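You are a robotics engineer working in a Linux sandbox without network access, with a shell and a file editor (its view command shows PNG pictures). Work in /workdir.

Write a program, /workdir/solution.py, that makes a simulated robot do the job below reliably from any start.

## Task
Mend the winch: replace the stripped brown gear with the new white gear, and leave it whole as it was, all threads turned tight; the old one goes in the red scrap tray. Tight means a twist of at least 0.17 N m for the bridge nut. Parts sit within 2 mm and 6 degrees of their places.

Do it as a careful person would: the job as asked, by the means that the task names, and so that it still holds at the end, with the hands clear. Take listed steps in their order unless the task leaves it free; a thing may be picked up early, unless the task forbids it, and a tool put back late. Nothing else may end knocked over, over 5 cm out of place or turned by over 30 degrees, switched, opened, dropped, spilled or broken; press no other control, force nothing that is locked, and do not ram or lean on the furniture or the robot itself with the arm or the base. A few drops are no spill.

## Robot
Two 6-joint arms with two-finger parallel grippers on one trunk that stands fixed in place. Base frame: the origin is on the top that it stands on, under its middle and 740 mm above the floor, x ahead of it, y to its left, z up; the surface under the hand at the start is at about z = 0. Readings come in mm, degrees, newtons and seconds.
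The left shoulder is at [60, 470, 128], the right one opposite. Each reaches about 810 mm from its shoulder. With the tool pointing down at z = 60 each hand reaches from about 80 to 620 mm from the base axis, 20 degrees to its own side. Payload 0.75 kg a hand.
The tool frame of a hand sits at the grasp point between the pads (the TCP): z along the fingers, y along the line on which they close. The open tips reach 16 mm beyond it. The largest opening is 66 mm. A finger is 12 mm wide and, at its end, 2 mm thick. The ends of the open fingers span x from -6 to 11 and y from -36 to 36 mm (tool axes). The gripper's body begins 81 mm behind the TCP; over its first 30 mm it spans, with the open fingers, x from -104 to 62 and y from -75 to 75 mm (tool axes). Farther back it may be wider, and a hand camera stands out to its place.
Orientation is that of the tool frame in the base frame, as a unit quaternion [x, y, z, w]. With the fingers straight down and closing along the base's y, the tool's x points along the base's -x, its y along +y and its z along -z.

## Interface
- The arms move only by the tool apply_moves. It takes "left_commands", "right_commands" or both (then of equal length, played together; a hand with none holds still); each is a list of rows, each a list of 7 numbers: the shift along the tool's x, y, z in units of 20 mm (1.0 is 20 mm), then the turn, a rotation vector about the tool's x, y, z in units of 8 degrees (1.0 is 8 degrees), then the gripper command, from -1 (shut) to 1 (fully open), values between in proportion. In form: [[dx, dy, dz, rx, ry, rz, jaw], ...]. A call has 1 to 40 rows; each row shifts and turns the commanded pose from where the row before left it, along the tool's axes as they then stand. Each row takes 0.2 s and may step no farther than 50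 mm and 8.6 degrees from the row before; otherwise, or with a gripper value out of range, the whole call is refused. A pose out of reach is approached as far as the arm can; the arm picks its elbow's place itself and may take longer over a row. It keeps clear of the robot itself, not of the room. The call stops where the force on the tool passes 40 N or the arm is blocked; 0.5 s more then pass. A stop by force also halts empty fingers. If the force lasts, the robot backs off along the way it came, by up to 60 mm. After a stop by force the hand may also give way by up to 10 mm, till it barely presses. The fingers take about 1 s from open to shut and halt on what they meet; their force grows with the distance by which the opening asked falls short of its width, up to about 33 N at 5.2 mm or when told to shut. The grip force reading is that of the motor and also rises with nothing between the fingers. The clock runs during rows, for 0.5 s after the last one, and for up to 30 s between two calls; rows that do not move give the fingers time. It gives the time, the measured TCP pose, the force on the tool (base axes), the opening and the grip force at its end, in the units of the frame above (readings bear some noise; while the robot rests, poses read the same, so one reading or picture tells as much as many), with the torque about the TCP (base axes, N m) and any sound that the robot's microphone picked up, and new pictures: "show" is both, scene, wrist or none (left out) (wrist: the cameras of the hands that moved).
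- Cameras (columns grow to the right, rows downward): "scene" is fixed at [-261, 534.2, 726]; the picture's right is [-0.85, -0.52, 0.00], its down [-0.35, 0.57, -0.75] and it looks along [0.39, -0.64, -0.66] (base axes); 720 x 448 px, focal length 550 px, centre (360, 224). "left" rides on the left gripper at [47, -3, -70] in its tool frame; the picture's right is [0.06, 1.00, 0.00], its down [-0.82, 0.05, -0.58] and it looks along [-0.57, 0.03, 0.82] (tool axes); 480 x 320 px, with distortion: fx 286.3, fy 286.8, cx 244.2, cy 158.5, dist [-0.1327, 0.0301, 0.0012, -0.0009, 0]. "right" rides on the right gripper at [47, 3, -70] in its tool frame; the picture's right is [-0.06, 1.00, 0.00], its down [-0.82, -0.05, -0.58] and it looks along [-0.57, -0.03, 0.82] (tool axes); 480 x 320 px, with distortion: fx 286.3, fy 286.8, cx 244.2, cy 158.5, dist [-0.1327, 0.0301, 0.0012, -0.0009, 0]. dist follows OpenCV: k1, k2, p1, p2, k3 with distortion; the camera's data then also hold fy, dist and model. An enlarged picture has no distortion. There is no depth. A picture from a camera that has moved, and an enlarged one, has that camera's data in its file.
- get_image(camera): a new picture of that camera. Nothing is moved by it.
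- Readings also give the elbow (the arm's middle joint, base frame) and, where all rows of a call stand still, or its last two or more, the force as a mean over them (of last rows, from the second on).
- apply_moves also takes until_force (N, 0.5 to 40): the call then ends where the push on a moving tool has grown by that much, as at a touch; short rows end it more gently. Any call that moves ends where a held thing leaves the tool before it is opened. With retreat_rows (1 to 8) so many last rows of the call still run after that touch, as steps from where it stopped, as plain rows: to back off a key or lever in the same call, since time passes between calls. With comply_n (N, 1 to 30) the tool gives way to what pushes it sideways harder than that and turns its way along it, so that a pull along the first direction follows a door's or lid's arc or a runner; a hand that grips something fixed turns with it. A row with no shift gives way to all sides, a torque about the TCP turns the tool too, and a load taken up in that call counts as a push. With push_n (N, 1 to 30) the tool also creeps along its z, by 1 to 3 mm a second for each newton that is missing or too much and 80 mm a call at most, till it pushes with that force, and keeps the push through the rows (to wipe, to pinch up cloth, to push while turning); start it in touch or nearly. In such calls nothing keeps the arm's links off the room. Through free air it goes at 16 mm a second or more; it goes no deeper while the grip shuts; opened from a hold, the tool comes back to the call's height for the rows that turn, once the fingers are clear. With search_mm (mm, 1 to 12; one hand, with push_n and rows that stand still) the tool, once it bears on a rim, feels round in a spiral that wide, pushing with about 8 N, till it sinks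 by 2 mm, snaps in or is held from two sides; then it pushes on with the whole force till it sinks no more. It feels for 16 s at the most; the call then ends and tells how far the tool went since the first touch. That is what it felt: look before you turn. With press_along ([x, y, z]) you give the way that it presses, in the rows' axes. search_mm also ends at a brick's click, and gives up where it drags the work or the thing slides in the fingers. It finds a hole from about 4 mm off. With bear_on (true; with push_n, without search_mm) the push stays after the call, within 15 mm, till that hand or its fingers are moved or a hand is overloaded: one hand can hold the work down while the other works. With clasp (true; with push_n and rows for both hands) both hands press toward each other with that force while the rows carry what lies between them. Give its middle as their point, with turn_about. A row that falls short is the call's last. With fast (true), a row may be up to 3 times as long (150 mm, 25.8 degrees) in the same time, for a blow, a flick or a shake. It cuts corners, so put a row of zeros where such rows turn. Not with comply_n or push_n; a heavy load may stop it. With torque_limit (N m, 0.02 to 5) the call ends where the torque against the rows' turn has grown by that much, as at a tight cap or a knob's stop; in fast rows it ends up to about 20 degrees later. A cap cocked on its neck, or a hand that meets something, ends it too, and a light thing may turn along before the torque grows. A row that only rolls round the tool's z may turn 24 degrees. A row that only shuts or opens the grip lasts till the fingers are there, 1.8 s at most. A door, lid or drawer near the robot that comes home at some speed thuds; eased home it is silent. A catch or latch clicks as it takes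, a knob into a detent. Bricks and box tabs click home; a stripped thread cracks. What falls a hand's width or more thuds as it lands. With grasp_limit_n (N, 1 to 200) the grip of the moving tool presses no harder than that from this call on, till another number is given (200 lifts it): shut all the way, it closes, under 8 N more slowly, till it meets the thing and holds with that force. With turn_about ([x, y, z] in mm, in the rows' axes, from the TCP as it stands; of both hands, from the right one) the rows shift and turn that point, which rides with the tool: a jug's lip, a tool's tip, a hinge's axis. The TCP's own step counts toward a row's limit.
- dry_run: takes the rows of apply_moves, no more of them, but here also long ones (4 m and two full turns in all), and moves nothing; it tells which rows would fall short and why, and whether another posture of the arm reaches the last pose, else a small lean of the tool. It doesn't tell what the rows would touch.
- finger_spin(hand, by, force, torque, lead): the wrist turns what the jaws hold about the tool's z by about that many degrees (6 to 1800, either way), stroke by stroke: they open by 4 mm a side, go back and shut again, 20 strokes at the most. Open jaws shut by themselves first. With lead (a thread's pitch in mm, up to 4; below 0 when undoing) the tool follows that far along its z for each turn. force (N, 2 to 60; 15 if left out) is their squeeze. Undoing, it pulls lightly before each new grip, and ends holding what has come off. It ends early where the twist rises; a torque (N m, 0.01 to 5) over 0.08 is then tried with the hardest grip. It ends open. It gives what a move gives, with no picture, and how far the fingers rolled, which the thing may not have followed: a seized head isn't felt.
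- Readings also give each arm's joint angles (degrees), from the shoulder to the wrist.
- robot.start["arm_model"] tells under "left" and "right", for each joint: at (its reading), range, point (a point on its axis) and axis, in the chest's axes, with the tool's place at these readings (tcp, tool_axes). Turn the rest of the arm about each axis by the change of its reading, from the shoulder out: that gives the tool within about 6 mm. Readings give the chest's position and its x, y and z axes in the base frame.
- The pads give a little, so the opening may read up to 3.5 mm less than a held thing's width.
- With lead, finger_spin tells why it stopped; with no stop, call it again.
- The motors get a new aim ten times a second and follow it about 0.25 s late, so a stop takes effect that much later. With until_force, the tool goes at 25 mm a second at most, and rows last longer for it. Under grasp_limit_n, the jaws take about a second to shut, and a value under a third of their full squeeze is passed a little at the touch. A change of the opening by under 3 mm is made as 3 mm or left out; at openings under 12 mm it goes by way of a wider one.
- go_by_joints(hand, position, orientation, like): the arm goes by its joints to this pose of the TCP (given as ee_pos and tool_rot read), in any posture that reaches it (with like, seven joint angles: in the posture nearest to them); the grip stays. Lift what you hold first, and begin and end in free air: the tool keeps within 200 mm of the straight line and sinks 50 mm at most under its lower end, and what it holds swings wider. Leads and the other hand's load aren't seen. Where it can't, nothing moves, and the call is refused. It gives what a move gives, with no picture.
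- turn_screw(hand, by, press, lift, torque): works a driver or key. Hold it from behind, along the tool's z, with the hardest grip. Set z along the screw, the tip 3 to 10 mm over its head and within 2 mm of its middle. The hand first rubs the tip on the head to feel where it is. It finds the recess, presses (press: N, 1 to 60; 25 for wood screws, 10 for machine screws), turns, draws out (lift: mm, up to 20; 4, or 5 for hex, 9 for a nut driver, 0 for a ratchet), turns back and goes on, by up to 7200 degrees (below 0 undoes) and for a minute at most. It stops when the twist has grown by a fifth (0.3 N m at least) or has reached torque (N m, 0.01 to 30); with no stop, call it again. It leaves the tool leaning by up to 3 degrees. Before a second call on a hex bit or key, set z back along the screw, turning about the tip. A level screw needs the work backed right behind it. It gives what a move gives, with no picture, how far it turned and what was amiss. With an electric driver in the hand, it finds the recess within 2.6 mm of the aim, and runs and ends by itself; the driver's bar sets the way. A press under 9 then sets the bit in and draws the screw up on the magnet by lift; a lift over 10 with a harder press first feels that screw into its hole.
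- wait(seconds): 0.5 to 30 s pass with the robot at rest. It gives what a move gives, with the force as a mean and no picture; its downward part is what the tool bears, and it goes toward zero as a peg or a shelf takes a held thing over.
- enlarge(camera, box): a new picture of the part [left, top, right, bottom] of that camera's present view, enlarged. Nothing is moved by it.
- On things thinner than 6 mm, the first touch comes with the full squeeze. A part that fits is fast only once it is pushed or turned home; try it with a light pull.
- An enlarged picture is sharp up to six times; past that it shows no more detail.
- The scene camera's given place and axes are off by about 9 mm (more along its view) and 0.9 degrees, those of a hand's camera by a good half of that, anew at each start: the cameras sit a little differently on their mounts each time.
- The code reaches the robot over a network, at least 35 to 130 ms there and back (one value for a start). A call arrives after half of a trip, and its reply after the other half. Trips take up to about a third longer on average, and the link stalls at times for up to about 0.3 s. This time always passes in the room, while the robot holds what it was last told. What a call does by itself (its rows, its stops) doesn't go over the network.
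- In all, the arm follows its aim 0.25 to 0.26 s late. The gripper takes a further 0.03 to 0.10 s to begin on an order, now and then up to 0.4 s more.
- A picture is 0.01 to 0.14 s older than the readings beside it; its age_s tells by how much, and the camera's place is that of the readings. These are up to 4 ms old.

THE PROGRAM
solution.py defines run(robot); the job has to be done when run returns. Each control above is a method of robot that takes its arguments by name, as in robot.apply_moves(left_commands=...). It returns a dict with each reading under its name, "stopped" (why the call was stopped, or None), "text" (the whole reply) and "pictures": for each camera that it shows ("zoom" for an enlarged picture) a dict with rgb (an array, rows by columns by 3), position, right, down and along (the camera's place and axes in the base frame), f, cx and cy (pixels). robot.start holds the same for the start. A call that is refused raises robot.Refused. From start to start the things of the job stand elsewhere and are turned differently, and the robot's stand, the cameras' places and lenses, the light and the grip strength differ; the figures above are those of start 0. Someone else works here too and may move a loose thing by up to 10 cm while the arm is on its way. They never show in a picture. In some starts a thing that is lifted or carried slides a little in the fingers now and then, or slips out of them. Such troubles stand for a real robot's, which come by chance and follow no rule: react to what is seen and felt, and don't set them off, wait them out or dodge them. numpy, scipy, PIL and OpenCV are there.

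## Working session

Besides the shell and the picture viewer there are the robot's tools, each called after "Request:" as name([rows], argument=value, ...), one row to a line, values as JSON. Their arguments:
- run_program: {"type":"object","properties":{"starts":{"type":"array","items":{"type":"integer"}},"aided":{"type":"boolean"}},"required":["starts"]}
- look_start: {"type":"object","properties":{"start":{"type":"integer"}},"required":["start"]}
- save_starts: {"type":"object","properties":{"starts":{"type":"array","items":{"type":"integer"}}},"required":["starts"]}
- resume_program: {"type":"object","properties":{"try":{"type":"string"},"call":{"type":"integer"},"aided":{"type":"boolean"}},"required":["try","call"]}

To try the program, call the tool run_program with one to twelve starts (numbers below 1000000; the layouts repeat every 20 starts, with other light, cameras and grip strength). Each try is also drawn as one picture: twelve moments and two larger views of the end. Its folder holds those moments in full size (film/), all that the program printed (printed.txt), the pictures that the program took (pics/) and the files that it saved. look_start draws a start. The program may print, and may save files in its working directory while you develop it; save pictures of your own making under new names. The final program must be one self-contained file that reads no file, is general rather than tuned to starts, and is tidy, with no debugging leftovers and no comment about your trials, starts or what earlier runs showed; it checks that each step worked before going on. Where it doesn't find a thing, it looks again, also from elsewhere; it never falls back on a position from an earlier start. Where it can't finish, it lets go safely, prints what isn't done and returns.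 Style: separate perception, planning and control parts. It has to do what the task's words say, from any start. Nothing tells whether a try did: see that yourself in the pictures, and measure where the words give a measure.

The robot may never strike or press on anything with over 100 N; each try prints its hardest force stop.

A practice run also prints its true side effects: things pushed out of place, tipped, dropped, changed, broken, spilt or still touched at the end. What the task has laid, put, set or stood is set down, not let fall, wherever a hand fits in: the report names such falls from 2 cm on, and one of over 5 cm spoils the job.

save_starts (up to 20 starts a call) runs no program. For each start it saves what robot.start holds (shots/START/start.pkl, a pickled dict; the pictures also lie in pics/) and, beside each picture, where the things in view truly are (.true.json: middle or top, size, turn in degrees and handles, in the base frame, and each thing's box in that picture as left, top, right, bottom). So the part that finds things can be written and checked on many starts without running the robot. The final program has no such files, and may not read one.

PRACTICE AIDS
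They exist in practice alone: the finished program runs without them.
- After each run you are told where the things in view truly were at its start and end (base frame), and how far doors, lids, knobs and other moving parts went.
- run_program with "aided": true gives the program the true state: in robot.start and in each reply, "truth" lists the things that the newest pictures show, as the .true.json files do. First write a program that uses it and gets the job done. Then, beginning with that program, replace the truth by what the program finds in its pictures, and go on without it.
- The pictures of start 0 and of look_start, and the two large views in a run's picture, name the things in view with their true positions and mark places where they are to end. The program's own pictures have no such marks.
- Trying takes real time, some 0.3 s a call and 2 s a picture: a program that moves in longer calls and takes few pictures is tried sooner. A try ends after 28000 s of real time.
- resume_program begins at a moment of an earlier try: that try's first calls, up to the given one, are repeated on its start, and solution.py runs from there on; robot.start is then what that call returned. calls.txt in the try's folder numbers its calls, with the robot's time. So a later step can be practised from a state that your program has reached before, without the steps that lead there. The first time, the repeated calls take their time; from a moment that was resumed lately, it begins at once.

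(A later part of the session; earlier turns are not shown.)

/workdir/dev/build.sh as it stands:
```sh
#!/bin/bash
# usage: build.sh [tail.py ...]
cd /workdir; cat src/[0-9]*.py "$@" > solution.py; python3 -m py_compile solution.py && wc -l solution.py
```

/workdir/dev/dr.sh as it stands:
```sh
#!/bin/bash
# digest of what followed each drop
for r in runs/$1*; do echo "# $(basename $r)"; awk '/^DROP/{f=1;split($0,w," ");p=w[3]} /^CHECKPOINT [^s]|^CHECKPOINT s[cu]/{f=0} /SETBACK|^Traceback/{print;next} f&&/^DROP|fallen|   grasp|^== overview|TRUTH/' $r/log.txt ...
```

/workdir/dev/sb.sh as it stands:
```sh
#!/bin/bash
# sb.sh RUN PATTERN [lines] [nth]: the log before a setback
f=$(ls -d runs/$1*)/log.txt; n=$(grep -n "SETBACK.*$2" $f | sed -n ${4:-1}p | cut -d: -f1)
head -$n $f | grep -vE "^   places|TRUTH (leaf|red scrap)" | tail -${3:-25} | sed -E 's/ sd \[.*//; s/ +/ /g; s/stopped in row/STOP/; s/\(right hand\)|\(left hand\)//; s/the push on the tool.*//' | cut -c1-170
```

```bash
cd /workdir; cat src/70_arm*
```

```text
# ============================================================================
# Control: one arm, from its joints to moves of its tool
# ============================================================================

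def damped_solve(jacobian, twist):
    """The change of the joints that gives the tool this twist."""
    weights = np.array([1, 1, 1, 3, 3, 3])
    jacobian = jacobian * weights[:, None]
    return np.linalg.solve(jacobian.T @ jacobian + 0.01 * np.eye(6), jacobian.T @ (twist * weights))


def spaced(start, aims):
    """The poses, with more in between wherever a step would be too long for one row."""
    result = []
    for aim in aims:
        twist = twist_between(start, aim)
        count = int(max(np.linalg.norm(twist[:3]) / 48, np.linalg.norm(twist[3:]) / 8.3)) + 1
        result += [twisted(start, twist * (k + 1) / count) for k in range(count)]
        start = aim
    return result


class Kinematics:
    """Forward and inverse kinematics of an arm, in the poses that its motors read."""

    JOINTS = [0, 1, 3, 4, 5, 6]

    def __init__(self, model, chest):
        self.rest = np.array(model["at"])[self.JOINTS]
        self.limits = np.array(model["range"])[self.JOINTS]
        self.points = np.array(model["point"])[self.JOINTS] + chest
        self.axes = unit(np.array(model["axis"])[self.JOINTS])
        self.tool = pose(model["tcp"] + chest, Rotation.from_matrix(np.transpose(model["tool_axes"])).as_matrix())
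        self.shoulder, self.sense = self.points[1], np.sign(self.axes[0, 2])

    def forward(self, joints):
        """The tool's pose, and the twist that one degree of each joint gives it."""
        chain, points, axes = np.eye(4), [], []
        for point, axis, rotation in zip(self.points, self.axes, turn(self.axes * (joints - self.rest)[:, None])):
            points.append(carry(chain, point))
            axes.append(chain[:3, :3] @ axis)
            chain = chain @ pose(point - rotation @ point, rotation)
        tool = chain @ self.tool
        return tool, np.hstack([np.radians(np.cross(axes, tool[:3, 3] - np.array(points))), axes]).T

    def solve(self, target, joints):
        """Joint angles near the given ones that bring the tool nearest to target, and the miss in mm."""
        for _ in range(25):
            tool, jacobian = self.forward(joints)
            miss = twist_between(tool, target)
            if np.linalg.norm(miss) < 0.05:
                break
            step = damped_solve(jacobian, miss)
            joints = np.clip(joints + step * min(1, 20 / np.abs(step).max()), *self.limits.T)
        return joints, float(np.linalg.norm(miss))

    def stretch(self, reading):
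        wrist = carry(reading @ inverse(self.tool), self.points[4])
        return float(np.linalg.norm(wrist - self.shoulder))


class ReadingError:
    """Learns the twist from the tool's pose as read to its true pose, as a Gaussian process.

    It is the sum of joint offsets, a twist that is fixed in the room, one that is fixed in the tool,
    and local parts that fade over a distance.
    """

    JOINTS = np.array([1.2, 0.7, 0.7, 0.7, 0.7, 0.7])
    ROOM = np.diag([10, 10, 7, 2.5, 2.5, 4])
    TOOL = np.array([0.8, 0.8, 0.5, 0.4, 0.4, 0.1])
    LOCAL = ((200, np.diag([1.5, 1.5, 1.5, 0.4, 0.4, 0.4]) ** 2), (30, np.diag([0.5, 0.5, 0.5, 0.1, 0.1, 0.15]) ** 2))
    FLOOR = np.diag([0.2, 0.2, 0.25, 0.2, 0.2, 0.1]) ** 2

    def __init__(self):
        self.readings, self.bases = np.zeros((0, 4, 4)), np.zeros((0, 6, 18))
        self.twists, self.weights, self.gram = np.zeros(0), np.zeros(0), np.zeros((0, 0))

    def basis(self, reading, jacobian):
        return np.hstack([jacobian * self.JOINTS, self.ROOM, np.kron(np.eye(2), reading[:3, :3]) * self.TOOL])

    def kernel(self, reading, jacobian):
        """The covariance of the twist at this reading with those that were seen, and with itself."""
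        basis = self.basis(reading, jacobian)
        change = np.concatenate([self.readings, [reading]]) - reading
        gaps = np.hypot(np.linalg.norm(change[:, :3, 3], axis=1), 50 * np.linalg.norm(change[:, :3, :3], axis=(1, 2)))
        blocks = basis @ np.concatenate([self.bases, [basis]]).transpose(0, 2, 1)
        for length, size in self.LOCAL:
            blocks = blocks + np.exp(-gaps / length)[:, None, None] * size
        return blocks[:-1].transpose(1, 0, 2).reshape(6, -1), blocks[-1]

    def twist(self, reading, jacobian):
        return self.kernel(reading, jacobian)[0] @ self.weights

    def spread(self, reading, jacobian):
        across, own = self.kernel(reading, jacobian)
        return np.sqrt(np.diag(own - across @ np.linalg.solve(self.gram, across.T)))

    def learn(self, reading, jacobian, tool, covariance):
        across, own = self.kernel(reading, jacobian)
        self.gram = np.block([[self.gram, across.T], [across, own + 2 * covariance + self.FLOOR]])
        self.readings = np.concatenate([self.readings, [reading]])
        self.bases = np.concatenate([self.bases, [self.basis(reading, jacobian)]])
        self.twists = np.r_[self.twists, twist_between(reading, tool)]
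        self.weights = np.linalg.solve(self.gram, self.twists)


class Lag:
    """Learns the twist from the command to the reading, as a Kalman filter.

    Its state: a twist of the command that is fixed in the room, the sag of shoulder and elbow under their load,
    the friction by which each joint trails its command, and joint offsets that fade with the way gone.
    lead tells for each joint which way it last went, from -1 to 1.
    """

    FRICTION, LOAD_FRICTION = np.array([0.29, 0, 0.39, 0.11, 0.11, 0.27]), np.array([0, 0.088, 0, 0, 0, 0])
    OFFSET = np.array([0.1, 0.2, 0.25, 0.15, 0.2, 0.15])

    def __init__(self):
        self.state = np.r_[np.zeros(6), -0.15, -0.11, np.ones(6), np.zeros(6)]
        self.covariance = np.diag(np.r_[np.zeros(6), 0.02, 0.04, np.full(6, 0.15), self.OFFSET] ** 2)
        self.place = np.eye(4)

    def band(self, jacobian):
        return self.FRICTION + self.LOAD_FRICTION * np.abs(jacobian[2])

    def basis(self, reading, jacobian, lead):
        room = np.eye(6)
        room[:3, 3:] = np.radians(np.cross(np.eye(3), reading[:3, 3])).T
        gone = np.linalg.norm(twist_between(self.place, reading) / [200, 200, 200, 120, 120, 120])
        fading = np.r_[np.ones(14), np.full(6, np.exp(-gone - 0.01))]
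        sag, friction = (jacobian * jacobian[2])[:, 1:3], -jacobian * lead * self.band(jacobian)
        return np.hstack([room, sag, friction, jacobian]), fading

    def twist(self, reading, jacobian, lead):
        basis, fading = self.basis(reading, jacobian, lead)
        return basis @ (fading * self.state)

    def learn(self, reading, jacobian, lead, twist, doubt):
        """doubt tells for each joint how far it may have stuck, as a share of its friction."""
        basis, fading = self.basis(reading, jacobian, lead)
        state, covariance = fading * self.state, np.outer(fading, fading) * self.covariance
        covariance[14:, 14:] += np.diag((1 - fading[14:] ** 2) * self.OFFSET ** 2)
        noise = jacobian * (0.04 + doubt * self.band(jacobian))
        gain = np.linalg.solve(basis @ covariance @ basis.T + noise @ noise.T + 1e-3 * np.eye(6), basis @ covariance).T
        self.state, self.covariance = state + gain @ (twist - basis @ state), covariance - gain @ basis @ covariance
        self.place = reading

    def anchor(self, reading, jacobian, lead):
        """The command is not known, and is counted from this reading from now on."""
        self.covariance[:6], self.covariance[:, :6] = 0, 0
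        self.covariance[:6, :6] = np.diag([100, 100, 100, 10, 10, 10]) ** 2
        self.learn(reading, jacobian, lead, np.zeros(6), 1.0)


class Arm:
    """One arm. Targets and the tool's pose are true poses, as far as they are known."""

    OPEN, RUN_UP, STRETCH, TOO_HARD = 66.0, 1.0, 592.0, 100.0

    def __init__(self, robot, side):
        self.robot, self.side = robot, side
        self.kinematics = Kinematics(robot.start["arm_model"][side], np.array(robot.start["chest position"]))
        self.error, self.lag = ReadingError(), Lag()
        self.held, self.held_width, self.table_tone, self.calibrated = None, 0.0, None, False
        self.take(robot.start)
        self.aim, self.jaw, self.lead = self.reading, 1.0, np.zeros(6)
        self.lag.anchor(self.reading, self.jacobian, self.lead)
        self.mount = inverse(camera_pose(robot.start["pictures"][side])) @ self.reading

    def take(self, reply):
        """Keep the readings of a reply."""
        name = self.side + "_"
        self.reply, self.stopped = reply, reply.get("stopped")
        self.reading = pose(reply[name + "ee_pos"], Rotation.from_quat(reply[name + "tool_rot"]).as_matrix())
        self.joints = np.array(reply[name + "joint angles"])[Kinematics.JOINTS]
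        self.jacobian = self.kinematics.forward(self.joints)[1]
        self.force, self.moment = np.array(reply[name + "force"]), np.array(reply[name + "moment"])
        self.opening = reply[name + "gripper_width"]

    @property
    def tool(self):
        return twisted(self.reading, self.error.twist(self.reading, self.jacobian))

    def heading(self, position):
        """The direction from the shoulder to a place."""
        offset = position - self.kinematics.shoulder
        return float(np.degrees(np.arctan2(offset[1], offset[0])))

    def roll_at(self, tool):
        """How far the wrist is turned from its middle with the tool at this pose."""
        return wrapped(angles_of(tool)[0] - self.heading(tool[:3, 3]))

    def posture(self, target):
        """The reading at which the tool is truly at target, the joint angles there, and by how much they miss it."""
        reading, joints = target, self.joints.copy()
        joints[[0, 3, 5]] = self.kinematics.sense * np.array([self.heading(target[:3, 3]), 0, -self.roll_at(target)])
        for _ in range(2):
            joints, miss = self.kinematics.solve(reading, joints)
            reading = twisted(target, -self.error.twist(reading, self.kinematics.forward(joints)[1]))
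        return reading, joints, miss

    def stretch(self, target):
        """The distance from shoulder to wrist with the tool at target."""
        return self.kinematics.stretch(self.posture(target)[0])

    def strain(self, target):
        """A cost for a pose of the tool: the wrist far round or straight, the arm stretched, a joint near its end."""
        reading, joints, miss = self.posture(target)
        margin = np.abs(self.kinematics.limits - joints[:, None]).min()
        cost = 0.03 * abs(joints[5]) + max(self.kinematics.stretch(reading) - 580, 0) + 3 * max(25 - joints[4], 0)
        return cost + 5 * max(10 - margin, 0) + 5 * self.TOO_HARD * (miss > 3)

    def send(self, aims, rest=1, **options):
        """Command these poses, one a row. Tells whether the arm got to the end."""
        rows = []
        for aim in aims:
            change, self.aim = inverse(self.aim) @ aim, aim
            rows.append([*map(float, change[:3, 3] / 20), *map(float, turn_of(change[:3, :3]) / 8), self.jaw])
        rows += [[0.0] * 6 + [self.jaw]] * rest
        arrived = True
        while rows and arrived:
            batch, rows = rows[:40], rows[40:]
            wanted = {key: value for key, value in options.items() if key != "show" or not rows}
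            self.take(self.robot.apply_moves(**{self.side + "_commands": batch}, **wanted))
            arrived = not self.stopped and "out of reach" not in self.reply["text"]
        if not arrived:
            self.aim = self.reading
            self.lag.anchor(self.reading, self.jacobian, self.lead)
        if self.held and (self.opening < self.held_width - 7 or "left the tool" in self.reply["text"]):
            part, self.held = self.held, None
            foot = self.tool @ part.in_hand
            part.frame = upright(above(foot[:3, 3], 0), yaw_of(foot))
            raise Setback(f"the {part.name} slipped out of the fingers")
        return arrived

    def follow(self, legs, free=True, **options):
        """Go along straight legs, each a reading and the mm a row. Free moves teach the lag."""
        here, joints, aims, run = self.reading, self.joints, [], np.zeros(6)
        for goal, step in legs:
            twist = twist_between(here, goal)
            count = int(max(np.linalg.norm(twist[:3]) / step, np.linalg.norm(twist[3:]) / min(6, step))) + 1
            for _ in range(count):
                here = twisted(here, twist / count)
                jacobian = self.kinematics.forward(joints)[1]
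                change = damped_solve(jacobian, twist / count)
                joints, run = joints + change, np.where(run * change > 0, run, 0) + change
                self.lead = np.clip(0.7 * self.lead + change / 0.08, -1, 1)
                aims.append(twisted(here, -self.lag.twist(here, jacobian, self.lead)))
        arrived = self.send(spaced(self.aim, aims), **options)
        if arrived and free:
            doubt = np.where(np.abs(run) < 0.6, 0.8, 0.15 if step < 10 else 0.5)
            self.lag.learn(self.reading, self.jacobian, self.lead, twist_between(self.aim, self.reading), doubt)
        return arrived

    def glide(self, *targets, step=35, **options):
        return self.follow([(self.posture(target)[0], step) for target in targets], **options)

    def settle(self, target, **options):
        """Come down on target with a run-up in every joint, as small steps would stick and jump."""
        reading, joints, _ = self.posture(target)
        jacobian = self.kinematics.forward(joints)[1]
        rise = damped_solve(jacobian, np.r_[8 * EZ, np.zeros(3)])
        run_up = np.where(rise < -0.1, -1, 1) * np.maximum(np.abs(rise), self.RUN_UP)
        return self.follow([(twisted(reading, jacobian @ run_up), 30), (reading, 6)], **options)

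    def set_jaws(self, opening, **options):
        self.jaw = float(np.clip(2 * opening / self.OPEN - 1, -1, 1))
        self.send([], rest=2, **options)

    def roll(self, angle, rise=0.0, step=22.0, **options):
        """Turn the wrist alone, counterclockwise as seen from above. Gives how far it went."""
        shares, before = np.linspace(0, 1, int(abs(angle) / step) + 2)[1:], self.joints[5]
        self.send([self.aim @ upright((0, 0, -rise * share), -angle * share) for share in shares], **options)
        return self.kinematics.sense * (before - self.joints[5])

    def picture(self):
        """The present picture of the hand's camera."""
        data = (self.reply.get("pictures") or {}).get(self.side)
        if data is None:
            data = self.robot.get_image(camera=self.side)["pictures"][self.side]
        picture = Picture(data)
        picture.cover([carry(self.mount, lump) for lump in finger_bulk(self.opening)])
        return picture
```

```bash
cd /workdir; cat src/80_hand*; cat dev/hooks.py dev/t_drop.py
```

```text
# ============================================================================
# Control: what a hand does with a part
# ============================================================================

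class Hand:
    """An arm that works by what its camera shows."""

    TIGHT = 0.28

    def __init__(self, arm, world):
        self.arm, self.world = arm, world
        self.wrist_friction = []

    def planner(self, part):
        return Planner(self.world, self.arm, part)

    def travel(self, target, **options):
        arm = self.arm
        if arm.strain(target) > arm.TOO_HARD or not arm.glide(*route(arm, target), **options):
            raise Setback(f"the {arm.side} arm does not get there")

    def back_off(self):
        """Rise from wherever a step has ended, letting go of what is gripped but not lifted."""
        arm = self.arm
        if not arm.held and arm.jaw == -1 and arm.opening > 5:
            arm.set_jaws(arm.opening + 20)
        if arm.tool[2, 3] < CRUISE - 10:
            arm.glide(shifted(arm.tool, (CRUISE - arm.tool[2, 3]) * EZ), step=6, free=False)

    def view_from(self, target):
        """Go to a pose with open jaws, and take a picture."""
        self.arm.jaw = 1.0
        self.travel(target, show="wrist")
        view = View(self.arm)
        if self.world.winch is not None:
            self.world.sight_winch(view, 0.7)
        return view

    def look(self, part=None):
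        """Correct the beliefs by a new picture. Tells whether it shows the winch, or a loose part where it was."""
        world, view = self.world, View(self.arm)
        held = not self.arm.held or world.sight_held(view)
        winch = world.sight_winch(view)
        return held and winch if part is None or part.fitted else world.sight_loose(view, part)

    def see(self, part):
        if not self.look(part):
            raise Setback(f"the {part.name} is not seen where it should be")

    def inspect(self, part, place):
        """Go over a place and tell whether the part is seen there: on its pins, standing loose or fallen over."""
        world, planner = self.world, self.planner(part)
        on_pins = apart(place, world.seat(part)) < 30
        view = self.view_from(planner.vantage(place, planner.yaws(world.winch if on_pins else place, on_pins)))
        height = world.height_on_pins(view, part) if on_pins else None
        part.fitted = height is not None
        if part.fitted:
            part.frame = shifted(world.seat(part), height * EZ)
            return True
        merit, frame = world.find_standing(view, part, place)
        spots = world.coloured_spots(view, part)
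        if merit > world.FOUND:
            spots = [frame, *(spot for spot in spots if apart(spot, frame) > 25)]
        for spot in spots:
            if arms_for([self.arm], spot):
                views = [self.view_from(tool) for tool in planner.vantages(spot)]
                merit, frame = world.recognise(views, part, spot)
                if merit > world.FOUND:
                    part.frame = frame
                    world.sight_neighbours(views[0], part)
                    return True
        return False

    def line_up(self, target, tolerance, part):
        """Bring the tool to target(), which may change with what is seen."""
        arm = self.arm
        point, length = (part.in_hand[:3, 3], part.length) if arm.held else (TIP, 0)
        for attempt in range(10):
            arm.settle(target(), show="wrist")
            if not self.look(None if arm.held else part):
                raise Setback(f"the {part.name} is not seen where it should be")
            error = inverse(arm.tool) @ target()
            offset, turning = carry(error, point) - point, turn_of(error[:3, :3])
            if offset[2] > 5 and arm.force[2] > 12:
                raise Setback("the hand meets something")
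            miss = np.linalg.norm(offset[:2]) + np.radians(abs(turning[2])) * 0.35 * length
            if max(miss, 0.6 * np.linalg.norm(turning[:2])) < tolerance * (1 + 0.15 * attempt):
                return
        raise Setback("the hand does not come to rest on its mark")

    def come_to(self, target, tolerance):
        """Settle on target by the readings alone."""
        for attempt in range(8):
            miss = twist_between(self.arm.tool, target)[:3]
            if np.abs(miss).max() < tolerance + 0.2 * attempt:
                return miss
            self.arm.settle(target)
        raise Setback("the hand does not come to rest on its mark")

    def lower(self, target, force, step, short=4):
        """Go down toward target until something is met, and tell whether that is less than short above it.

        A first stop may be only the joints' friction.
        """
        arm = self.arm
        for _ in range(3):
            if arm.glide(target, step=step, until_force=force, free=False) or arm.tool[2, 3] < target[2, 3] + short:
                return True
        return False

    def foot(self):
        """The frame of the part that is held."""
        return self.arm.tool @ self.arm.held.in_hand

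    def take_hold(self, grasp):
        arm, part = self.arm, grasp.part
        arm.set_jaws(grasp.width + 22)
        if not part.fitted:
            self.travel(self.planner(part).vantage(part.frame, angles_of(grasp.axes)[:1]), show="wrist")
            self.see(part)
        self.travel(grasp.tool(grasp.depth + 28), show="wrist")
        self.see(part)
        self.line_up(lambda: grasp.tool(grasp.depth), 1.2, part)
        if not self.lower(grasp.tool(0.7), 10, 4):
            raise Setback(f"the fingers meet something at the {part.name}")
        self.come_to(grasp.tool(0.7), 1.5)
        self.grip(grasp)

    def grip(self, grasp):
        arm, part = self.arm, grasp.part
        arm.set_jaws(0)
        if not -4.5 - 0.05 * grasp.width < arm.opening - grasp.width < 1.5:
            raise Setback(f"the fingers do not close on the {part.name}")
        part.in_hand = inverse(arm.tool) @ part.frame
        part.in_hand[1, 3] = 0
        part.gripped, arm.held_width = part.in_hand, arm.opening

    def lift(self, part):
        """Draw the part that is gripped straight up, off its pins."""
        arm, fitted = self.arm, part.fitted
        rise = max(part.clear - part.frame[2, 3], 0) * fitted + 12
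        arm.held, part.fitted = part, False
        if not arm.glide(shifted(arm.tool, rise * EZ), step=4, until_force=22, free=False, show="wrist"):
            arm.held, part.fitted = None, fitted
            raise Setback(f"the {part.name} does not come up")
        self.look()

    def pick_up(self, part, goal):
        if part.threaded and part.fitted:
            self.unscrew(part)
        else:
            self.take_hold(self.planner(part).grasp(goal))
        self.lift(part)

    def let_go(self, part):
        """Open the jaws and draw them back."""
        arm = self.arm
        arm.held = None
        arm.set_jaws(arm.opening + 22)
        arm.glide(arm.tool @ pose((0, 0, part.tips - part.height - 14)), step=6, free=False, show="wrist")

    def set_down(self, place):
        part, planner = self.arm.held, self.planner(self.arm.held)
        yaw = planner.best_yaw(place)[0]
        self.travel(planner.holding(shifted(place, 52 * EZ), yaw), show="wrist")
        self.look()
        down = planner.holding(place, yaw)
        if not (self.lower(shifted(down, 14 * EZ), 8, 5) and self.lower(shifted(down, -14 * EZ), 5, 2, short=22)):
            raise Setback(f"the {part.name} does not come to stand where it should")
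        part.frame = part.footing(self.foot())
        self.let_go(part)
        self.see(part)

    def gap(self):
        """How high the part that is held is over its seat."""
        return self.foot()[2, 3] - self.arm.held.seat[2, 3]

    def offer(self, yaw):
        """Line the part that is held up over its pins, and lower it until it meets something.

        The camera judges worst along its view, so each new try aims a little nearer or farther.
        """
        part, planner = self.arm.held, self.planner(self.arm.held)
        seat = self.world.seat(part)
        rise = part.clear - part.seat[2, 3]
        over = shifted(seat, (rise + 4) * EZ + next(part.aims) * turn(yaw * EZ) @ EX)
        self.travel(planner.holding(shifted(over, 12 * EZ), yaw), show="wrist")
        self.look()
        self.line_up(lambda: planner.holding(over, yaw), 0.5, part)
        self.lower(shifted(planner.holding(over, yaw), (-rise - 10) * EZ), 5, 2.5, short=rise + 7.5)
        self.look()

    def work_home(self):
        """Turn the part to and fro under a light push until teeth, flats or holes meet."""
        arm, part = self.arm, self.arm.held
        for swing in part.swing * np.array([1, -2, 3, -4, 4, -4]):
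            if self.gap() < 1.5 or (self.foot()[2, 3] > part.clear - 3 and part.name != "drum"):
                break
            arm.send([shifted(arm.aim, -4 * EZ)], rest=0)
            arm.roll(swing, -2, step=min(3, part.swing / 2), torque_limit=0.12)
            arm.glide(shifted(arm.tool, (-self.gap() - 6) * EZ), step=2.5, until_force=10, free=False)
            self.look()
        return self.gap() < 1.5

    def slide_on(self):
        part = self.arm.held
        self.offer(self.planner(part).best_yaw(self.world.seat(part), on_pins=True)[0])
        if not self.work_home():
            raise Setback(f"the {part.name} does not go home")
        self.leave_fitted(part)

    def leave_fitted(self, part):
        """Let go of a part, and see that it sits in its place."""
        world = self.world
        part.frame, part.fitted = world.seat(part), True
        self.let_go(part)
        view = View(self.arm)
        world.sight_winch(view)
        height = world.height_on_pins(view, part)
        if height is None or height > 3:
            self.back_off()
            if not self.inspect(part, part.frame) or not part.fitted or part.frame[2, 3] > part.seat[2, 3] + 3:
                raise Setback(f"the {part.name} does not sit in its place")
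            part.frame = world.seat(part)

    def comes_up(self):
        """Pull gently on what is gripped, and tell whether it follows."""
        arm = self.arm
        aim, height = arm.aim, arm.reading[2, 3]
        arm.send([shifted(aim, rise * EZ) for rise in (5, 10, 14)])
        if arm.reading[2, 3] - height > 3:
            return True
        arm.send([aim])
        return False

    def regrip(self, grasp):
        """Open, turn the wrist back and take the nut anew."""
        arm, target = self.arm, grasp.tool()
        arm.set_jaws(48)
        arm.roll(arm.roll_at(target) - arm.roll_at(arm.tool))
        self.wrist_friction.append(abs(arm.moment[2]))
        miss = self.come_to(target, 2.2)
        arm.send([shifted(arm.aim, 0.3 * miss)], rest=0)
        self.grip(grasp)

    def spin(self, nut, angle, **options):
        """Turn the nut that is gripped, following its thread."""
        turned = self.arm.roll(angle, angle / 360 * PITCH, **options)
        nut.frame = shifted(nut.frame, turned / 360 * PITCH * EZ)

    def unscrew(self, nut):
        low, high = self.planner(nut).stroke()
        grasp = Grasp(nut, low)
        self.take_hold(grasp)
        while nut.frame[2, 3] < STUD_TOP + 4:
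            self.spin(nut, high - low)
            if nut.frame[2, 3] > THREAD_TOP - 2 and self.comes_up():
                return
            self.regrip(grasp)
        raise Setback(f"the {nut.name} does not come off")

    def screw_on(self):
        """Set the nut that is held on its stud, and turn it down until it is tight."""
        arm, nut = self.arm, self.arm.held
        low, high = self.planner(nut).stroke()
        self.start_nut(nut, low, high)
        grasp = Grasp(nut, high)
        while nut.frame[2, 3] > nut.seat[2, 3] - 3:
            self.regrip(grasp)
            near = nut.frame[2, 3] < nut.seat[2, 3] + 1.7
            self.spin(nut, low - high, step=8 if near else 22, torque_limit=0.1)
            if arm.stopped:
                if arm.roll_at(arm.tool) < -120:
                    self.regrip(grasp)
                if self.tighten(nut):
                    return self.leave_fitted(nut)
        raise Setback(f"the {nut.name} does not get tight")

    def start_nut(self, nut, low, high):
        """Turn the nut on the end of its stud until the thread holds it."""
        arm = self.arm
        self.offer(high)
        if not nut.square:
            raise Setback(f"the {nut.name} has tipped in the fingers")
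        nut.frame = shifted(self.world.seat(nut), (THREAD_TOP - nut.seat[2, 3]) * EZ)
        arm.send([shifted(arm.aim, -3 * EZ)])
        self.spin(nut, low - high, step=10, torque_limit=0.12)
        if self.comes_up():
            raise Setback(f"the {nut.name} does not take its thread")
        arm.held, nut.fitted = None, True

    def tighten(self, nut):
        """Turn on in small steps. Tells whether the twist, less the wrist's friction, got high enough."""
        friction, twists = np.median(self.wrist_friction), [0.0]
        for step in range(20):
            self.spin(nut, -2, rest=3)
            twists.append(self.arm.moment[2] - friction)
            if np.mean(twists[-2:]) > self.TIGHT:
                return True
            if step > 3 and max(twists) < 0.1:
                break
        return False


# ---------------------------------------------------------------- development hooks
import pickle, time as _time
np.set_printoptions(precision=1, suppress=True, linewidth=220)
_LOG = open("log.txt", "w"); _N = [0]; _T0 = _time.time()
def log(*a):
    print(*a, file=_LOG, flush=True)
_take = Arm.take
def _logged_take(self, reply):
    _take(self, reply)
    if hasattr(self, "aim"):
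        log(f"  [{reply['time_s']:.0f}] {self.side[0]} tool", self.tool[:3, 3], "tilt", turn_of(self.tool[:3, :3] @ fingers_down([0,0,0], yaw_of(self.tool) + 180)[:3, :3].T)[:2],
            f"yaw {wrapped(yaw_of(self.tool) + 180):.1f} lag", twist_between(self.aim, self.reading), "F", self.force, "M", np.array2string(self.moment, precision=2), "w", self.opening, reply[self.side + "_grip_force"], reply.get("stopped") or "",
            *[l for l in reply["text"].split("\n") if not l.startswith(("time_s", "left_", "right_", "chest", "right joints", "left joints", "stopped"))])
Arm.take = _logged_take
_fit = Fit.__init__
_FITS = open("fits.pkl", "wb")
def _logged_fit(self, picture, solids, guess, pivot, sigma, others=(), **k):
    _fit(self, picture, solids, guess, pivot, sigma, others, **k)
    import sys
    who = sys._getframe(1).f_code.co_name
    if who == "fit_edges": who = sys._getframe(2).f_code.co_name
    if not hasattr(picture, "n"):
        picture.n = _N[0] = _N[0] + 1
        pickle.dump(dict(kind="pic", n=picture.n, jpg=cv2.imencode(".jpg", picture.rgb.astype(np.uint8), [cv2.IMWRITE_JPEG_QUALITY, 95, cv2.IMWRITE_JPEG_SAMPLING_FACTOR, cv2.IMWRITE_JPEG_SAMPLING_FACTOR_444])[1], focal=picture.focal, centre=picture.centre, dist=picture.distortion, covered=np.packbits(picture.covered)), _FITS)
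    pickle.dump(dict(kind="fit", n=picture.n, who=who, guess=guess, pivot=pivot, sigma=self.sigma, frame=self.frame, support=self.support, pixels=self.outline.pixels, weight=getattr(self, "weight", None), others=[f for _, f in others], state=_STATE()), _FITS); _FITS.flush()
    log(f"    fit#{picture.n} {who} n={self.count} sup={self.support:.2f}", self.twist, "sd", np.array2string(np.sqrt(np.diag(self.covariance)), precision=2))
Fit.__init__ = _logged_fit
_JOB = []
def _STATE():
    if not _JOB: return None
    j = _JOB[0]
    return dict(parts={n: (p.frame, p.fitted, p.in_hand) for n, p in j.world.parts.items()}, winch=j.world.winch,
                arms={a.side: (a.tool, a.mount, a.reading, a.joints, a.opening, a.held and a.held.name) for a in j.arms})
class _Robot:
    """Counts calls and keeps the newest truth."""
    def __init__(s, robot, n=0):
        s.r, s.n, s.start, s.Refused, s.truth = robot, n, robot.start, robot.Refused, {}
        s.note(robot.start)
    def note(s, reply):
        for t in reply.get("truth") or []:
            if "centre" in t:
                name = t["name"]
                if name == "bridge nut": name += str(sum(u["name"] == name for u in reply["truth"][:reply["truth"].index(t)]))
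                old = s.truth.get(name)
                if old is None or np.linalg.norm(np.array(old["centre"]) - t["centre"]) > 0.5 or old.get("yaw") != t.get("yaw") or old.get("tilt") != t.get("tilt"):
                    log("      TRUTH", name, t["centre"], t.get("yaw"), t.get("tilt"))
                s.truth[name] = t
    def __getattr__(s, k):
        f = getattr(s.r, k)
        def g(**a):
            r = f(**a); s.n += 1; s.note(r); return r
        return g
def checkpoint(job, name):
    import copy
    robot = job.arms[0].robot
    log(f"CHECKPOINT {name} call {robot.n} real {_time.time() - _T0:.0f}s")
    def plain(o): return {k: v for k, v in o.__dict__.items() if k not in ("robot", "reply", "kinematics", "error", "lag", "held", "solids", "fixed", "parts", "corners", "aims")}
    pickle.dump(dict(n=robot.n, start={k: robot.start[k] for k in ("arm_model", "chest position")}, world=plain(job.world), parts={n: plain(p) for n, p in job.world.parts.items()},
                     arms=[(plain(a), (a.error.__dict__, a.lag.__dict__), a.held and a.held.name) for a in job.arms], busy=job.busy and job.busy.side), open(f"cp_{name.replace(' ', '_')}.pkl", "wb"))
def restore(robot, path):
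    d = pickle.load(open(path, "rb"))
    robot = _Robot(robot, d["n"]); start = dict(robot.start); start.update(d["start"])
    fake = dict(right=[1, 0, 0], down=[0, 1, 0], along=[0, 0, 1], position=[0, 0, 0])
    start["pictures"] = dict(left=fake, right=fake); robot.start = start
    job = Job(robot); job.world.__dict__.update(d["world"])
    for n, p in d["parts"].items(): job.world.parts[n].__dict__.update(p)
    for a, (plain, error, held) in zip(job.arms, d["arms"]):
        a.__dict__.update(plain); a.error.__dict__.update(error[0]); a.lag.__dict__.update(error[1]); a.held = held and job.world.parts[held]; a.reply = dict(a.reply, pictures={})
        if a.side == d["busy"]: job.busy = a
    return job
def _trace(cls, *names, after=None):
    for name in names:
        def wrap(f, name=name):
            def g(self, *a, **k):
                if after is None: log("==", name, *[getattr(x, "name", "") for x in a])
                r = f(self, *a, **k)
                if after: after(self, r, *a)
                return r
            g.__name__ = name
            return g
        if hasattr(cls, name): setattr(cls, name, wrap(getattr(cls, name)))
_trace(Hand, "take_hold", "lift", "set_down", "unscrew", "offer", "slide_on", "start_nut", "tighten", "inspect", "back_off")
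_trace(Job, "take_off", "scrap", "put_on", "screw_on", "locate", "overview")
_trace(Hand, "offer", "work_home", after=lambda s, r, *a: log("   gap", round(s.gap(), 1), (s.foot()[:3, 3] - s.world.seat(s.arm.held)[:3, 3])[:2], round(tilt_of(s.foot()), 1)))
_trace(Hand, "tighten", after=lambda s, r, nut: log("   tight", r, round(nut.frame[2, 3], 2), "friction", np.median(s.wrist_friction)))
_trace(Hand, "come_to", after=lambda s, r, *a: log("   miss", r))
_trace(World, "height_on_pins", after=lambda s, r, v, p: log("   fitted", p.name, r))
_trace(World, "fit_part", after=lambda s, r, v, p, *a: log("   merit", p.name, round(r[0], 2), r[1][:3, 3], round(tilt_of(r[1]), 1), round(yaw_of(r[1]))))
_trace(World, "recognise", after=lambda s, r, v, p, *a: log("   fallen", p.name, len(v), round(r[0], 2), r[1][:3, 3], np.round(100 * r[1][:3, 2]), round(tilt_of(r[1]), 1)))
_trace(Planner, "grasp", after=lambda s, r, *a: log("   grasp", s.part.name, angles_of(r.axes), r.point, r.width, round(s.awkwardness(r.tool(), r.width), 1)))
_trace(Planner, "resting_place", after=lambda s, r, arms, near: log("   rest", s.part.name, len(arms), r[:2, 3], round(yaw_of(r)), np.array(s.best_yaw(r))))
_trace(World, "likely_places", after=lambda s, r, v, p: log("   places", p.name, len(v), [(round(a, 2), b[:2, 3]) for a, b in r[:4]]))
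def _after_step(job, r, step, part):
    if _SCENE: job.arms[0].robot.get_image(camera="scene")
    checkpoint(job, step.__name__ + " " + part.name)
_trace(Job, "attempt", after=_after_step)
_trace(Job, "survey", after=lambda j, r: checkpoint(j, "survey"))
_SCENE = True
_setback = Setback.__init__
def _logged_setback(self, text):
    _setback(self, text); log("SETBACK", text)
    if _JOB:
        checkpoint(_JOB[0], f"setback{_JOB[0].arms[0].robot.n}")
Setback.__init__ = _logged_setback
_job = Job.__init__
def _logged_job(self, robot):
    _job(self, robot); _JOB[:] = [self]
Job.__init__ = _logged_job
_run = run
def run(robot):
    try: _run(_Robot(robot))
    except Exception as e:
        import traceback; log(traceback.format_exc()); print("CRASH", repr(e)[:100])
_find_winch = World.find_winch
def _saved_find_winch(self, views):
    pickle.dump([dict(side=v.arm.side, rgb=v.picture.rgb.astype(np.uint8), focal=v.picture.focal, centre=v.picture.centre, dist=v.picture.distortion, covered=np.packbits(v.picture.covered), reading=v.reading, jacobian=v.jacobian, mount=v.arm.mount) for v in views], open("views.pkl", "wb"))
    return _find_winch(self, views)
World.find_winch = _saved_find_winch

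_follow = Arm.follow
_FOL = open("follow.pkl", "wb")
def _logged_follow(self, legs, free=True, **k):
    before = self.reading
    ok = _follow(self, legs, free, **k)
    import sys
    pickle.dump(dict(side=self.side, who=sys._getframe(1).f_code.co_name, by=sys._getframe(2).f_code.co_name, before=before, goal=legs[-1][0], step=legs[-1][1], reading=self.reading, aim=self.aim, J=self.jacobian, lead=self.lead, ok=ok, free=free, k=k, t=self.reply["time_s"], F=self.force), _FOL); _FOL.flush()
    return ok
Arm.follow = _logged_follow


# ---------------------------------------------------------------- test: drop some parts once on purpose
_RNG = np.random.default_rng(); _DROPPED = set(); _CHANCE = dict(off=0.25, on=0.12); _TILTED = 0.6; _MOST = 3
def _maybe_drop(self, place, kind):
    arm = self.arm; part = arm.held
    if (part.name, kind) in _DROPPED or not part.square: return
    _DROPPED.add((part.name, kind))
    if _RNG.uniform() > _CHANCE[kind] or sum(k == "did" for _, k in _DROPPED) >= _MOST: return
    _DROPPED.add((part.name + kind, "did"))
    planner = self.planner(part); yaw = planner.best_yaw(place)[0]
    p = arm.tool[:3, 3] + _RNG.uniform(0.2, 1) * (place[:3, 3] - arm.tool[:3, 3])
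    lean = (_RNG.uniform(-20, 20), _RNG.choice([-45, 35])) if not part.length and _RNG.uniform() < _TILTED else (0, _RNG.uniform(-5, 5))
    tool = fingers_down(above(p, 150), yaw, *lean)
    if planner.awkwardness(tool, 0) > 20: tool = fingers_down(above(p, 150), yaw); lean = 0
    log("DROP", kind, part.name, p, np.array(lean))
    self.travel(tool)
    arm.set_jaws(66)
    arm.held_width = 99
    arm.send([], rest=6)
_set_down, _offer = Hand.set_down, Hand.offer
def _dropping_set_down(self, place):
    _maybe_drop(self, place, "off"); return _set_down(self, place)
def _dropping_offer(self, yaw):
    _maybe_drop(self, self.world.seat(self.arm.held), "on"); return _offer(self, yaw)
Hand.set_down, Hand.offer = _dropping_set_down, _dropping_offer
_send = Arm.send
def _quiet_send(self, *a, **k):
    try: return _send(self, *a, **k)
    except Setback:
        self.robot.wait(seconds=1); self.robot.get_image(camera="scene"); raise
Arm.send = _quiet_send
Job.TRIES = 6
```

```bash
cd /workdir; dev/build.sh; ls runs | tail -9; dev/dr.sh 032 30
```

```text
1886 solution.py
031_start135
032_start136
032_start137
032_start138
032_start139
032_start140
032_start141
032_start142
032_start143
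# 032_start136
DROP off far nut [ 180.9 -238.6 32.7] [0. 2.7]
 fallen far nut 3 0.55 [ 153.2 -164.9 16.4] [42. 91. -2.] 91.3
== overview 
 fallen far nut 3 0.48 [207.5 182.6 9.8] [ -7. 100. -7.] 93.7
 fallen far nut 3 1.2 [ 125.4 -323. -6.2] [ 0. 0. 100.] 0.3
 grasp far nut [66. 0. 0.] [0. 0. 5.5] 25 18.3
 TRUTH bridge nut1 [187.0, -267.0, 8.0] -4.0 0
DROP off near nut [ 81.2 145.6 9. ] [0. 2.]
 fallen near nut 3 1.2 [ 92.9 145.9 -2.7] [ -0. -1. 100.] 0.5
 grasp near nut [-84.2 0. 0. ] [0. 0. 5.5] 25 0.0
 TRUTH bridge nut0 [73.0, 164.0, 8.0] 131.0 0
DROP off bridge [ 238.8 -222.5 7. ] [0. 1.6]
 fallen bridge 2 1.27 [ 243.7 -222.2 2.2] [ 0. -0. 100.] 0.2
 grasp bridge [89.3 0. 0. ] [0. 0. 1.5] 30 1.1
# 032_start137
DROP off drum [ 167.4 -234.4 11. ] [0. 1.6]
 fallen drum 3 1.31 [ 133.8 -218.1 -3.1] [ -0. -2. 100.] 1.3
 grasp drum [73.7 0. 0. ] [0 0 8] 38 0.1
 TRUTH winch drum [156.0, -252.0, 11.0] -124.0 0
DROP off far nut [ 222.2 -272.7 10.3] [-6.1 35. ]
 fallen far nut 3 0.6 [ 251.9 -155.6 16. ] [18. 98. 6.] 86.5
== overview 
 fallen far nut 3 1.25 [ 204.3 -413. -3.2] [ -0. 0. 100.] 0.1
 grasp far nut [36.5 0. 0. ] [0. 0. 5.5] 25 76.6
 TRUTH bridge nut1 [216.0, -288.0, 8.0] -173.0 180
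DROP on green gear [233. -53.1 41.3] 0
 fallen green gear 3 0.97 [ 95. -92.7 26. ] [ 0. -6. -100.] 176.5
 grasp green gear [-156.8 3.3 28.7] [-0. -0. 3.8] 58 2.4
SETBACK fingers do not close on green gear
 fallen green gear 3 1.05 [102.9 -89.1 4.5] [15. 16. 97.] 12.9
 grasp green gear [68.1 4.8 12. ] [ 0 0 23] 14 0.2
      6 SETBACK far nut does not take its thread
SETBACK step with far nut does not work
# 032_start138
DROP off bridge [ 92.3 -190.9 2.7] 0
 fallen bridge 1 1.32 [ 93.1 -192.4 1.5] [ -0. 1. 100.] 0.8
 grasp bridge [91.3 0. 0. ] [0. 0. 1.5] 30 0.3
 TRUTH bearing bridge [89.0, -191.0, 4.0] -120.0 0
DROP off red gear [ 247.6 -183.5 66.3] [0. 4.]
 fallen red gear 3 1.18 [ 253.3 -208.2 -1.1] [ -0. -0. 100.] 0.3
 grasp red gear [53.6 0. 0. ] [ 0 0 11] 22 0.0
 TRUTH red gear [263.0, -346.0, 21.0] -78.0 0
DROP on far nut [ 237.3 -138.5 79.7] [0. 4.4]
# 032_start139
DROP off far nut [ 235. -175.3 45.5] [0. 4.5]
 fallen far nut 3 0.54 [ 251.6 -103.4 19.2] [ 0. 0. -100.] 179.8
== overview 
 fallen far nut 3 1.16 [ 186.6 -244.3 -2.5] [ 1. -1. 100.] 0.6
 grasp far nut [60.7 0. 0. ] [0. 0. 5.5] 25 0.1
 TRUTH bridge nut1 [230.0, -231.0, 8.0] 4.0 0
DROP off bridge [157.6 -93.4 51.4] [0. 3.7]
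 fallen bridge 1 1.29 [ 157.5 -101. 1.3] [ 0. 1. 100.] 0.6
 grasp bridge [81.9 0. 0. ] [0. 0. 1.5] 30 0.3
 TRUTH bearing bridge [99.0, -232.0, 4.0] -60.0 0
DROP off brown gear [235.7 159.8 72.8] [ 5.6 -45. ]
 fallen brown gear 3 1.02 [292.1 135.1 36.1] [ 0. -4. -100.] 177.9
== overview 
 grasp brown gear [-57.9 -1. 28.2] [-0. -0. 3.8] 58 0.1
SETBACK fingers meet something at brown gear
 fallen brown gear 3 1.03 [294.7 133.2 31.7] [ -3. -7. -100.] 175.6
== overview 
 grasp brown gear [-48.1 -3.9 28. ] [-0. -0. 3.8] 58 0.0
SETBACK fingers meet something at brown gear
 fallen brown gear 3 1.08 [294.7 130.9 26.8] [ -6. -14. -99.] 171.0
== overview 
 grasp brown gear [-64.3 -6.7 34. ] [-0. -0. 3.8] 58 0.4
SETBACK left arm does not get there
 fallen brown gear 3 1.06 [294.2 126.3 15.6] [ 1. 53. 85.] 32.2
== overview 
 grasp brown gear [-29.5 -28.9 -14.7] [ 0 0 24] 14 0.5
 TRUTH stripped brown gear [228.0, 296.0, 24.0] -22.0 0
== overview 
SETBACK white gear is not seen where it should be
SETBACK hand cannot get at white gear
# 032_start140
DROP off far nut [ 194. -248.5 34.1] [ 0. -1.8]
 fallen far nut 3 1.12 [ 298.9 -211. 17.8] [ 39. 24. -89.] 152.7
 grasp far nut [-59.9 27.3 20.5] [-0. -0. 9.] 25 10.2
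SETBACK fingers meet something at far nut
 fallen far nut 3 1.11 [ 303.1 -208.7 14.5] [ 0. 0. -100.] 179.7
 grasp far nut [ -0.8 0.2 -40.3] [-0. -0. 9.] 25 9.1
SETBACK fingers meet something at far nut
 fallen far nut 3 1.12 [ 299. -211.1 18.2] [ 42. 19. -89.] 152.7
 grasp far nut [-58.8 27.1 26.6] [-0. -0. 9.] 25 16.9
SETBACK fingers meet something at far nut
 fallen far nut 3 1.1 [ 303.2 -209.1 15. ] [ -0. -1. -100.] 179.6
 grasp far nut [ -3. -0.4 -40. ] [-0. -0. 9.] 25 8.0
SETBACK fingers meet something at far nut
 fallen far nut 3 1.13 [ 299.5 -211.7 18. ] [ 39. 24. -89.] 152.7
 grasp far nut [-57.9 27.3 20. ] [-0. -0. 9.] 25 9.9
SETBACK fingers meet something at far nut
SETBACK step with far nut does not work
# 032_start141
DROP off brown gear [138.7 60. 4.2] [ 11.2 -45. ]
 fallen brown gear 3 0.9 [153.1 122.9 4. ] [ 2. -3. 100.] 1.9
== overview 
 grasp brown gear [-75. 0. 0.] [ 0 0 24] 14 0.1
 TRUTH stripped brown gear [355.0, 172.0, 24.0] -76.0 0
== overview 
SETBACK red gear is not seen where it should be
SETBACK hand does not come to rest on its mark
# 032_start142
SETBACK white gear does not go home
DROP on bridge [136.8 65.8 57.3] [ 0. -0.1]
 fallen bridge 1 1.23 [109.5 58.1 2.4] [ 3. -1. 100.] 2.0
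 grasp bridge [-81.5 0. 0. ] [0. 0. 1.5] 30 0.1
 TRUTH bearing bridge [185.0, -1.0, 76.0] -90.0 179
SETBACK near nut is not seen where it should be
      5 SETBACK left arm does not get there
SETBACK step with near nut does not work
      3 SETBACK left arm does not get there
# 032_start143
DROP off far nut [ 129.1 -176.2 17.9] [-0.6 35. ]
== overview 
 fallen far nut 3 1.29 [ 52.8 -313.8 -5.6] [ -1. 1. 100.] 0.4
 grasp far nut [92.7 0. 0. ] [0. 0. 5.5] 25 28.2
 TRUTH bridge nut1 [112.0, -186.0, 8.0] -6.0 180
DROP off bridge [ 156.8 -118.1 70.6] [0. 4.7]
 fallen bridge 2 1.26 [ 158.7 -115.8 2.8] [ -0. 0. 100.] 0.1
 grasp bridge [89.6 0. 0. ] [0. 0. 1.5] 30 0.4
DROP on bridge [228.1 -58.5 70.2] [0. 3.1]
 fallen bridge 1 1.09 [100.5 -61.5 3.4] [ -1. 1. 100.] 1.1
 grasp bridge [99.6 0. 0. ] [ 0. 60. 1.5] 30 1.6
      6 SETBACK far nut does not take its thread
SETBACK step with far nut does not work
```

```bash
cd /workdir; dev/sb.sh 032_start142 "near nut is not seen" 14; echo ...; dev/sb.sh 032_start142 "does not get there" 16; echo ...; dev/sb.sh 032_start142 "does not get there" 6 2
```

```text
 fit#160 sight_winch n=0 sup=0.00 [0. 0. 0. 0. 0. 0.]
 fit#160 fit_part n=90 sup=0.02 [ 3. 1.3 -0.4 -0. 0. -0. ]
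 merit near nut 0.02 [ 19.7 -57.6 0. ] 0.2 0
 fit#160 fit_part n=89 sup=0.10 [-2.4 8.9 1.1 -0.2 -0. -0. ]
 merit near nut 0.1 [ 14.3 -50. 1.4] 0.2 0
 fit#160 fit_part n=49 sup=0.65 [ 2. -4.4 -1.4 0.1 0.1 -0. ]
 merit near nut 0.85 [-95. 20.6 -1.4] 0.2 0
 fit#160 fit_part n=47 sup=0.53 [-5.2 4.5 3.2 -0.2 0. 0. ]
 merit near nut 0.69 [-78.2 14.5 3.2] 0.2 0
 fit#160 fit_part n=91 sup=0.43 [ 1.6 6. 0.1 0.3 0. -0. ]
 merit near nut 0.57 [-56.4 -11. 0.1] 0.3 0
 fit#160 evidence n=49 sup=0.65 [ 0.2 -0.1 0.1 0.1 0. -0. ]
 fit#160 evidence n=76 sup=0.55 [-1.2 -0.5 -0.6 -0.7 2.5 0.1]
SETBACK the near nut is not seen where it should be
...
 merit near nut 0.1 [ 14.3 -50. 1.4] 0.2 0
 fit#160 fit_part n=49 sup=0.65 [ 2. -4.4 -1.4 0.1 0.1 -0. ]
 merit near nut 0.85 [-95. 20.6 -1.4] 0.2 0
 fit#160 fit_part n=47 sup=0.53 [-5.2 4.5 3.2 -0.2 0. 0. ]
 merit near nut 0.69 [-78.2 14.5 3.2] 0.2 0
 fit#160 fit_part n=91 sup=0.43 [ 1.6 6. 0.1 0.3 0. -0. ]
 merit near nut 0.57 [-56.4 -11. 0.1] 0.3 0
 fit#160 evidence n=49 sup=0.65 [ 0.2 -0.1 0.1 0.1 0. -0. ]
 fit#160 evidence n=76 sup=0.55 [-1.2 -0.5 -0.6 -0.7 2.5 0.1]
SETBACK the near nut is not seen where it should be
CHECKPOINT setback394 call 394 real 773s
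== back_off
== locate near nut
== inspect near nut 
 [859] l tool [ 7.5 -76.7 152. ] tilt [-0.2 -0.7] yaw -137.8 lag [ 140.6 -109.9 -6.2 -0.6 2.9 -118.7] F [ -2.6 -24. 5. ] M [ 0.09 0.01 -0.14] w 66.0 0.1 left hand out of 
SETBACK the left arm does not get there
...
CHECKPOINT setback395 call 395 real 776s
== back_off
== locate near nut
== inspect near nut 
 [860] l tool [ 7.4 -76.5 152.3] tilt [-0.3 -0.9] yaw -137.3 lag [ 140. -108.6 3.2 -0.6 4. -118.3] F [ -1.4 -16.4 3.2] M [ 0.14 -0.05 -0.11] w 66.0 0.0 left hand out of r
SETBACK the left arm does not get there
```

```bash
cd /workdir; f=runs/032_start142/log.txt; grep -n "rest near nut\|== screw_on\|== take_hold\|SETBACK" $f | tail -22 | head -14; n=$(grep -n "== screw_on near" $f | cut -d: -f1); sed -n "$n,$((n+12))p" $f | cut -c1-420; grep -n "out of reach" $f | head -3 | cut -c1-600
```

```text
453:== take_hold 
506:== take_hold 
556:== take_hold 
638:SETBACK the white gear does not go home
720:== take_hold 
825:== take_hold 
903:== take_hold 
1002:== take_hold 
1032:SETBACK the bridge slipped out of the fingers
1073:== take_hold 
1192:== screw_on near nut
1194:== take_hold 
1211:SETBACK the near nut is not seen where it should be
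1217:SETBACK the left arm does not get there
== screw_on near nut
   grasp near nut [175.3   0.    0. ] [0.  0.  5.5] 25 31.6
== take_hold 
  [851] l tool [188.9  -0.4 119.3] tilt [-1.6 -1.5] yaw -90.9 lag [-1.3  0.9 -8.3  1.1  0.1 -0.1] F [ 1.9 -7.6 -2. ] M [0.15 0.06 0.06] w 47.3 0.2 
  [856] l tool [ 55.8 -62.7 154.9] tilt [-0.8 -0. ] yaw 175.3 lag [-0.3  1.   0.7  0.  -0.1  0.5] F [ 1.2 15.6 -4.5] M [-0.15  0.06  0.14] w 47.3 0.1 
    fit#160 sight_winch n=0 sup=0.00 [0. 0. 0. 0. 0. 0.] sd [2.5 2.5 2.5 0.8 0.8 0.8]
    fit#160 fit_part n=90 sup=0.02 [ 3.   1.3 -0.4 -0.   0.  -0. ] sd [1.17 0.76 1.95 0.7  0.7  1.5 ]
   merit near nut 0.02 [ 19.7 -57.6   0. ] 0.2 0
   places near nut 1 [(0.59, array([-97.,  25.])), (0.25, array([-73.,  10.])), (0.22, array([-58., -17.]))]
    fit#160 fit_part n=89 sup=0.10 [-2.4  8.9  1.1 -0.2 -0.  -0. ] sd [1.23 0.54 2.68 1.   0.99 3.  ]
   merit near nut 0.1 [ 14.3 -50.    1.4] 0.2 0
    fit#160 fit_part n=49 sup=0.65 [ 2.  -4.4 -1.4  0.1  0.1 -0. ] sd [2.31 0.84 2.35 0.95 0.98 3.  ]
   merit near nut 0.85 [-95.   20.6  -1.4] 0.2 0
1216:  [859] l tool [  7.5 -76.7 152. ] tilt [-0.2 -0.7] yaw -137.8 lag [ 140.6 -109.9   -6.2   -0.6    2.9 -118.7] F [ -2.6 -24.    5. ] M [ 0.09  0.01 -0.14] w 66.0 0.1  left hand out of reach, approached as far as the arm can: row 10 (row 10: the arm would meet the robot's body; short by 5.0 mm and 1.0 degrees)
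1222:  [860] l tool [  7.4 -76.5 152.3] tilt [-0.3 -0.9] yaw -137.3 lag [ 140.  -108.6    3.2   -0.6    4.  -118.3] F [ -1.4 -16.4   3.2] M [ 0.14 -0.05 -0.11] w 66.0 0.0  left hand out of reach, approached as far as the arm can: row 2 (row 2: the arm would meet the robot's body; short by 9.0 mm and 5.0 degrees)
1228:  [861] l tool [  7.3 -77.  151.3] tilt [-0.4 -0.8] yaw -137.0 lag [ 139.9 -109.     2.3   -0.8    3.9 -118. ] F [ -1.4 -23.2   4. ] M [ 0.14 -0.06 -0.08] w 66.0 0.1  left hand out of reach, approached as far as the arm can: row 2 (row 2: the arm would meet the robot's body; short by 10.0 mm and 6.0 degrees)
```

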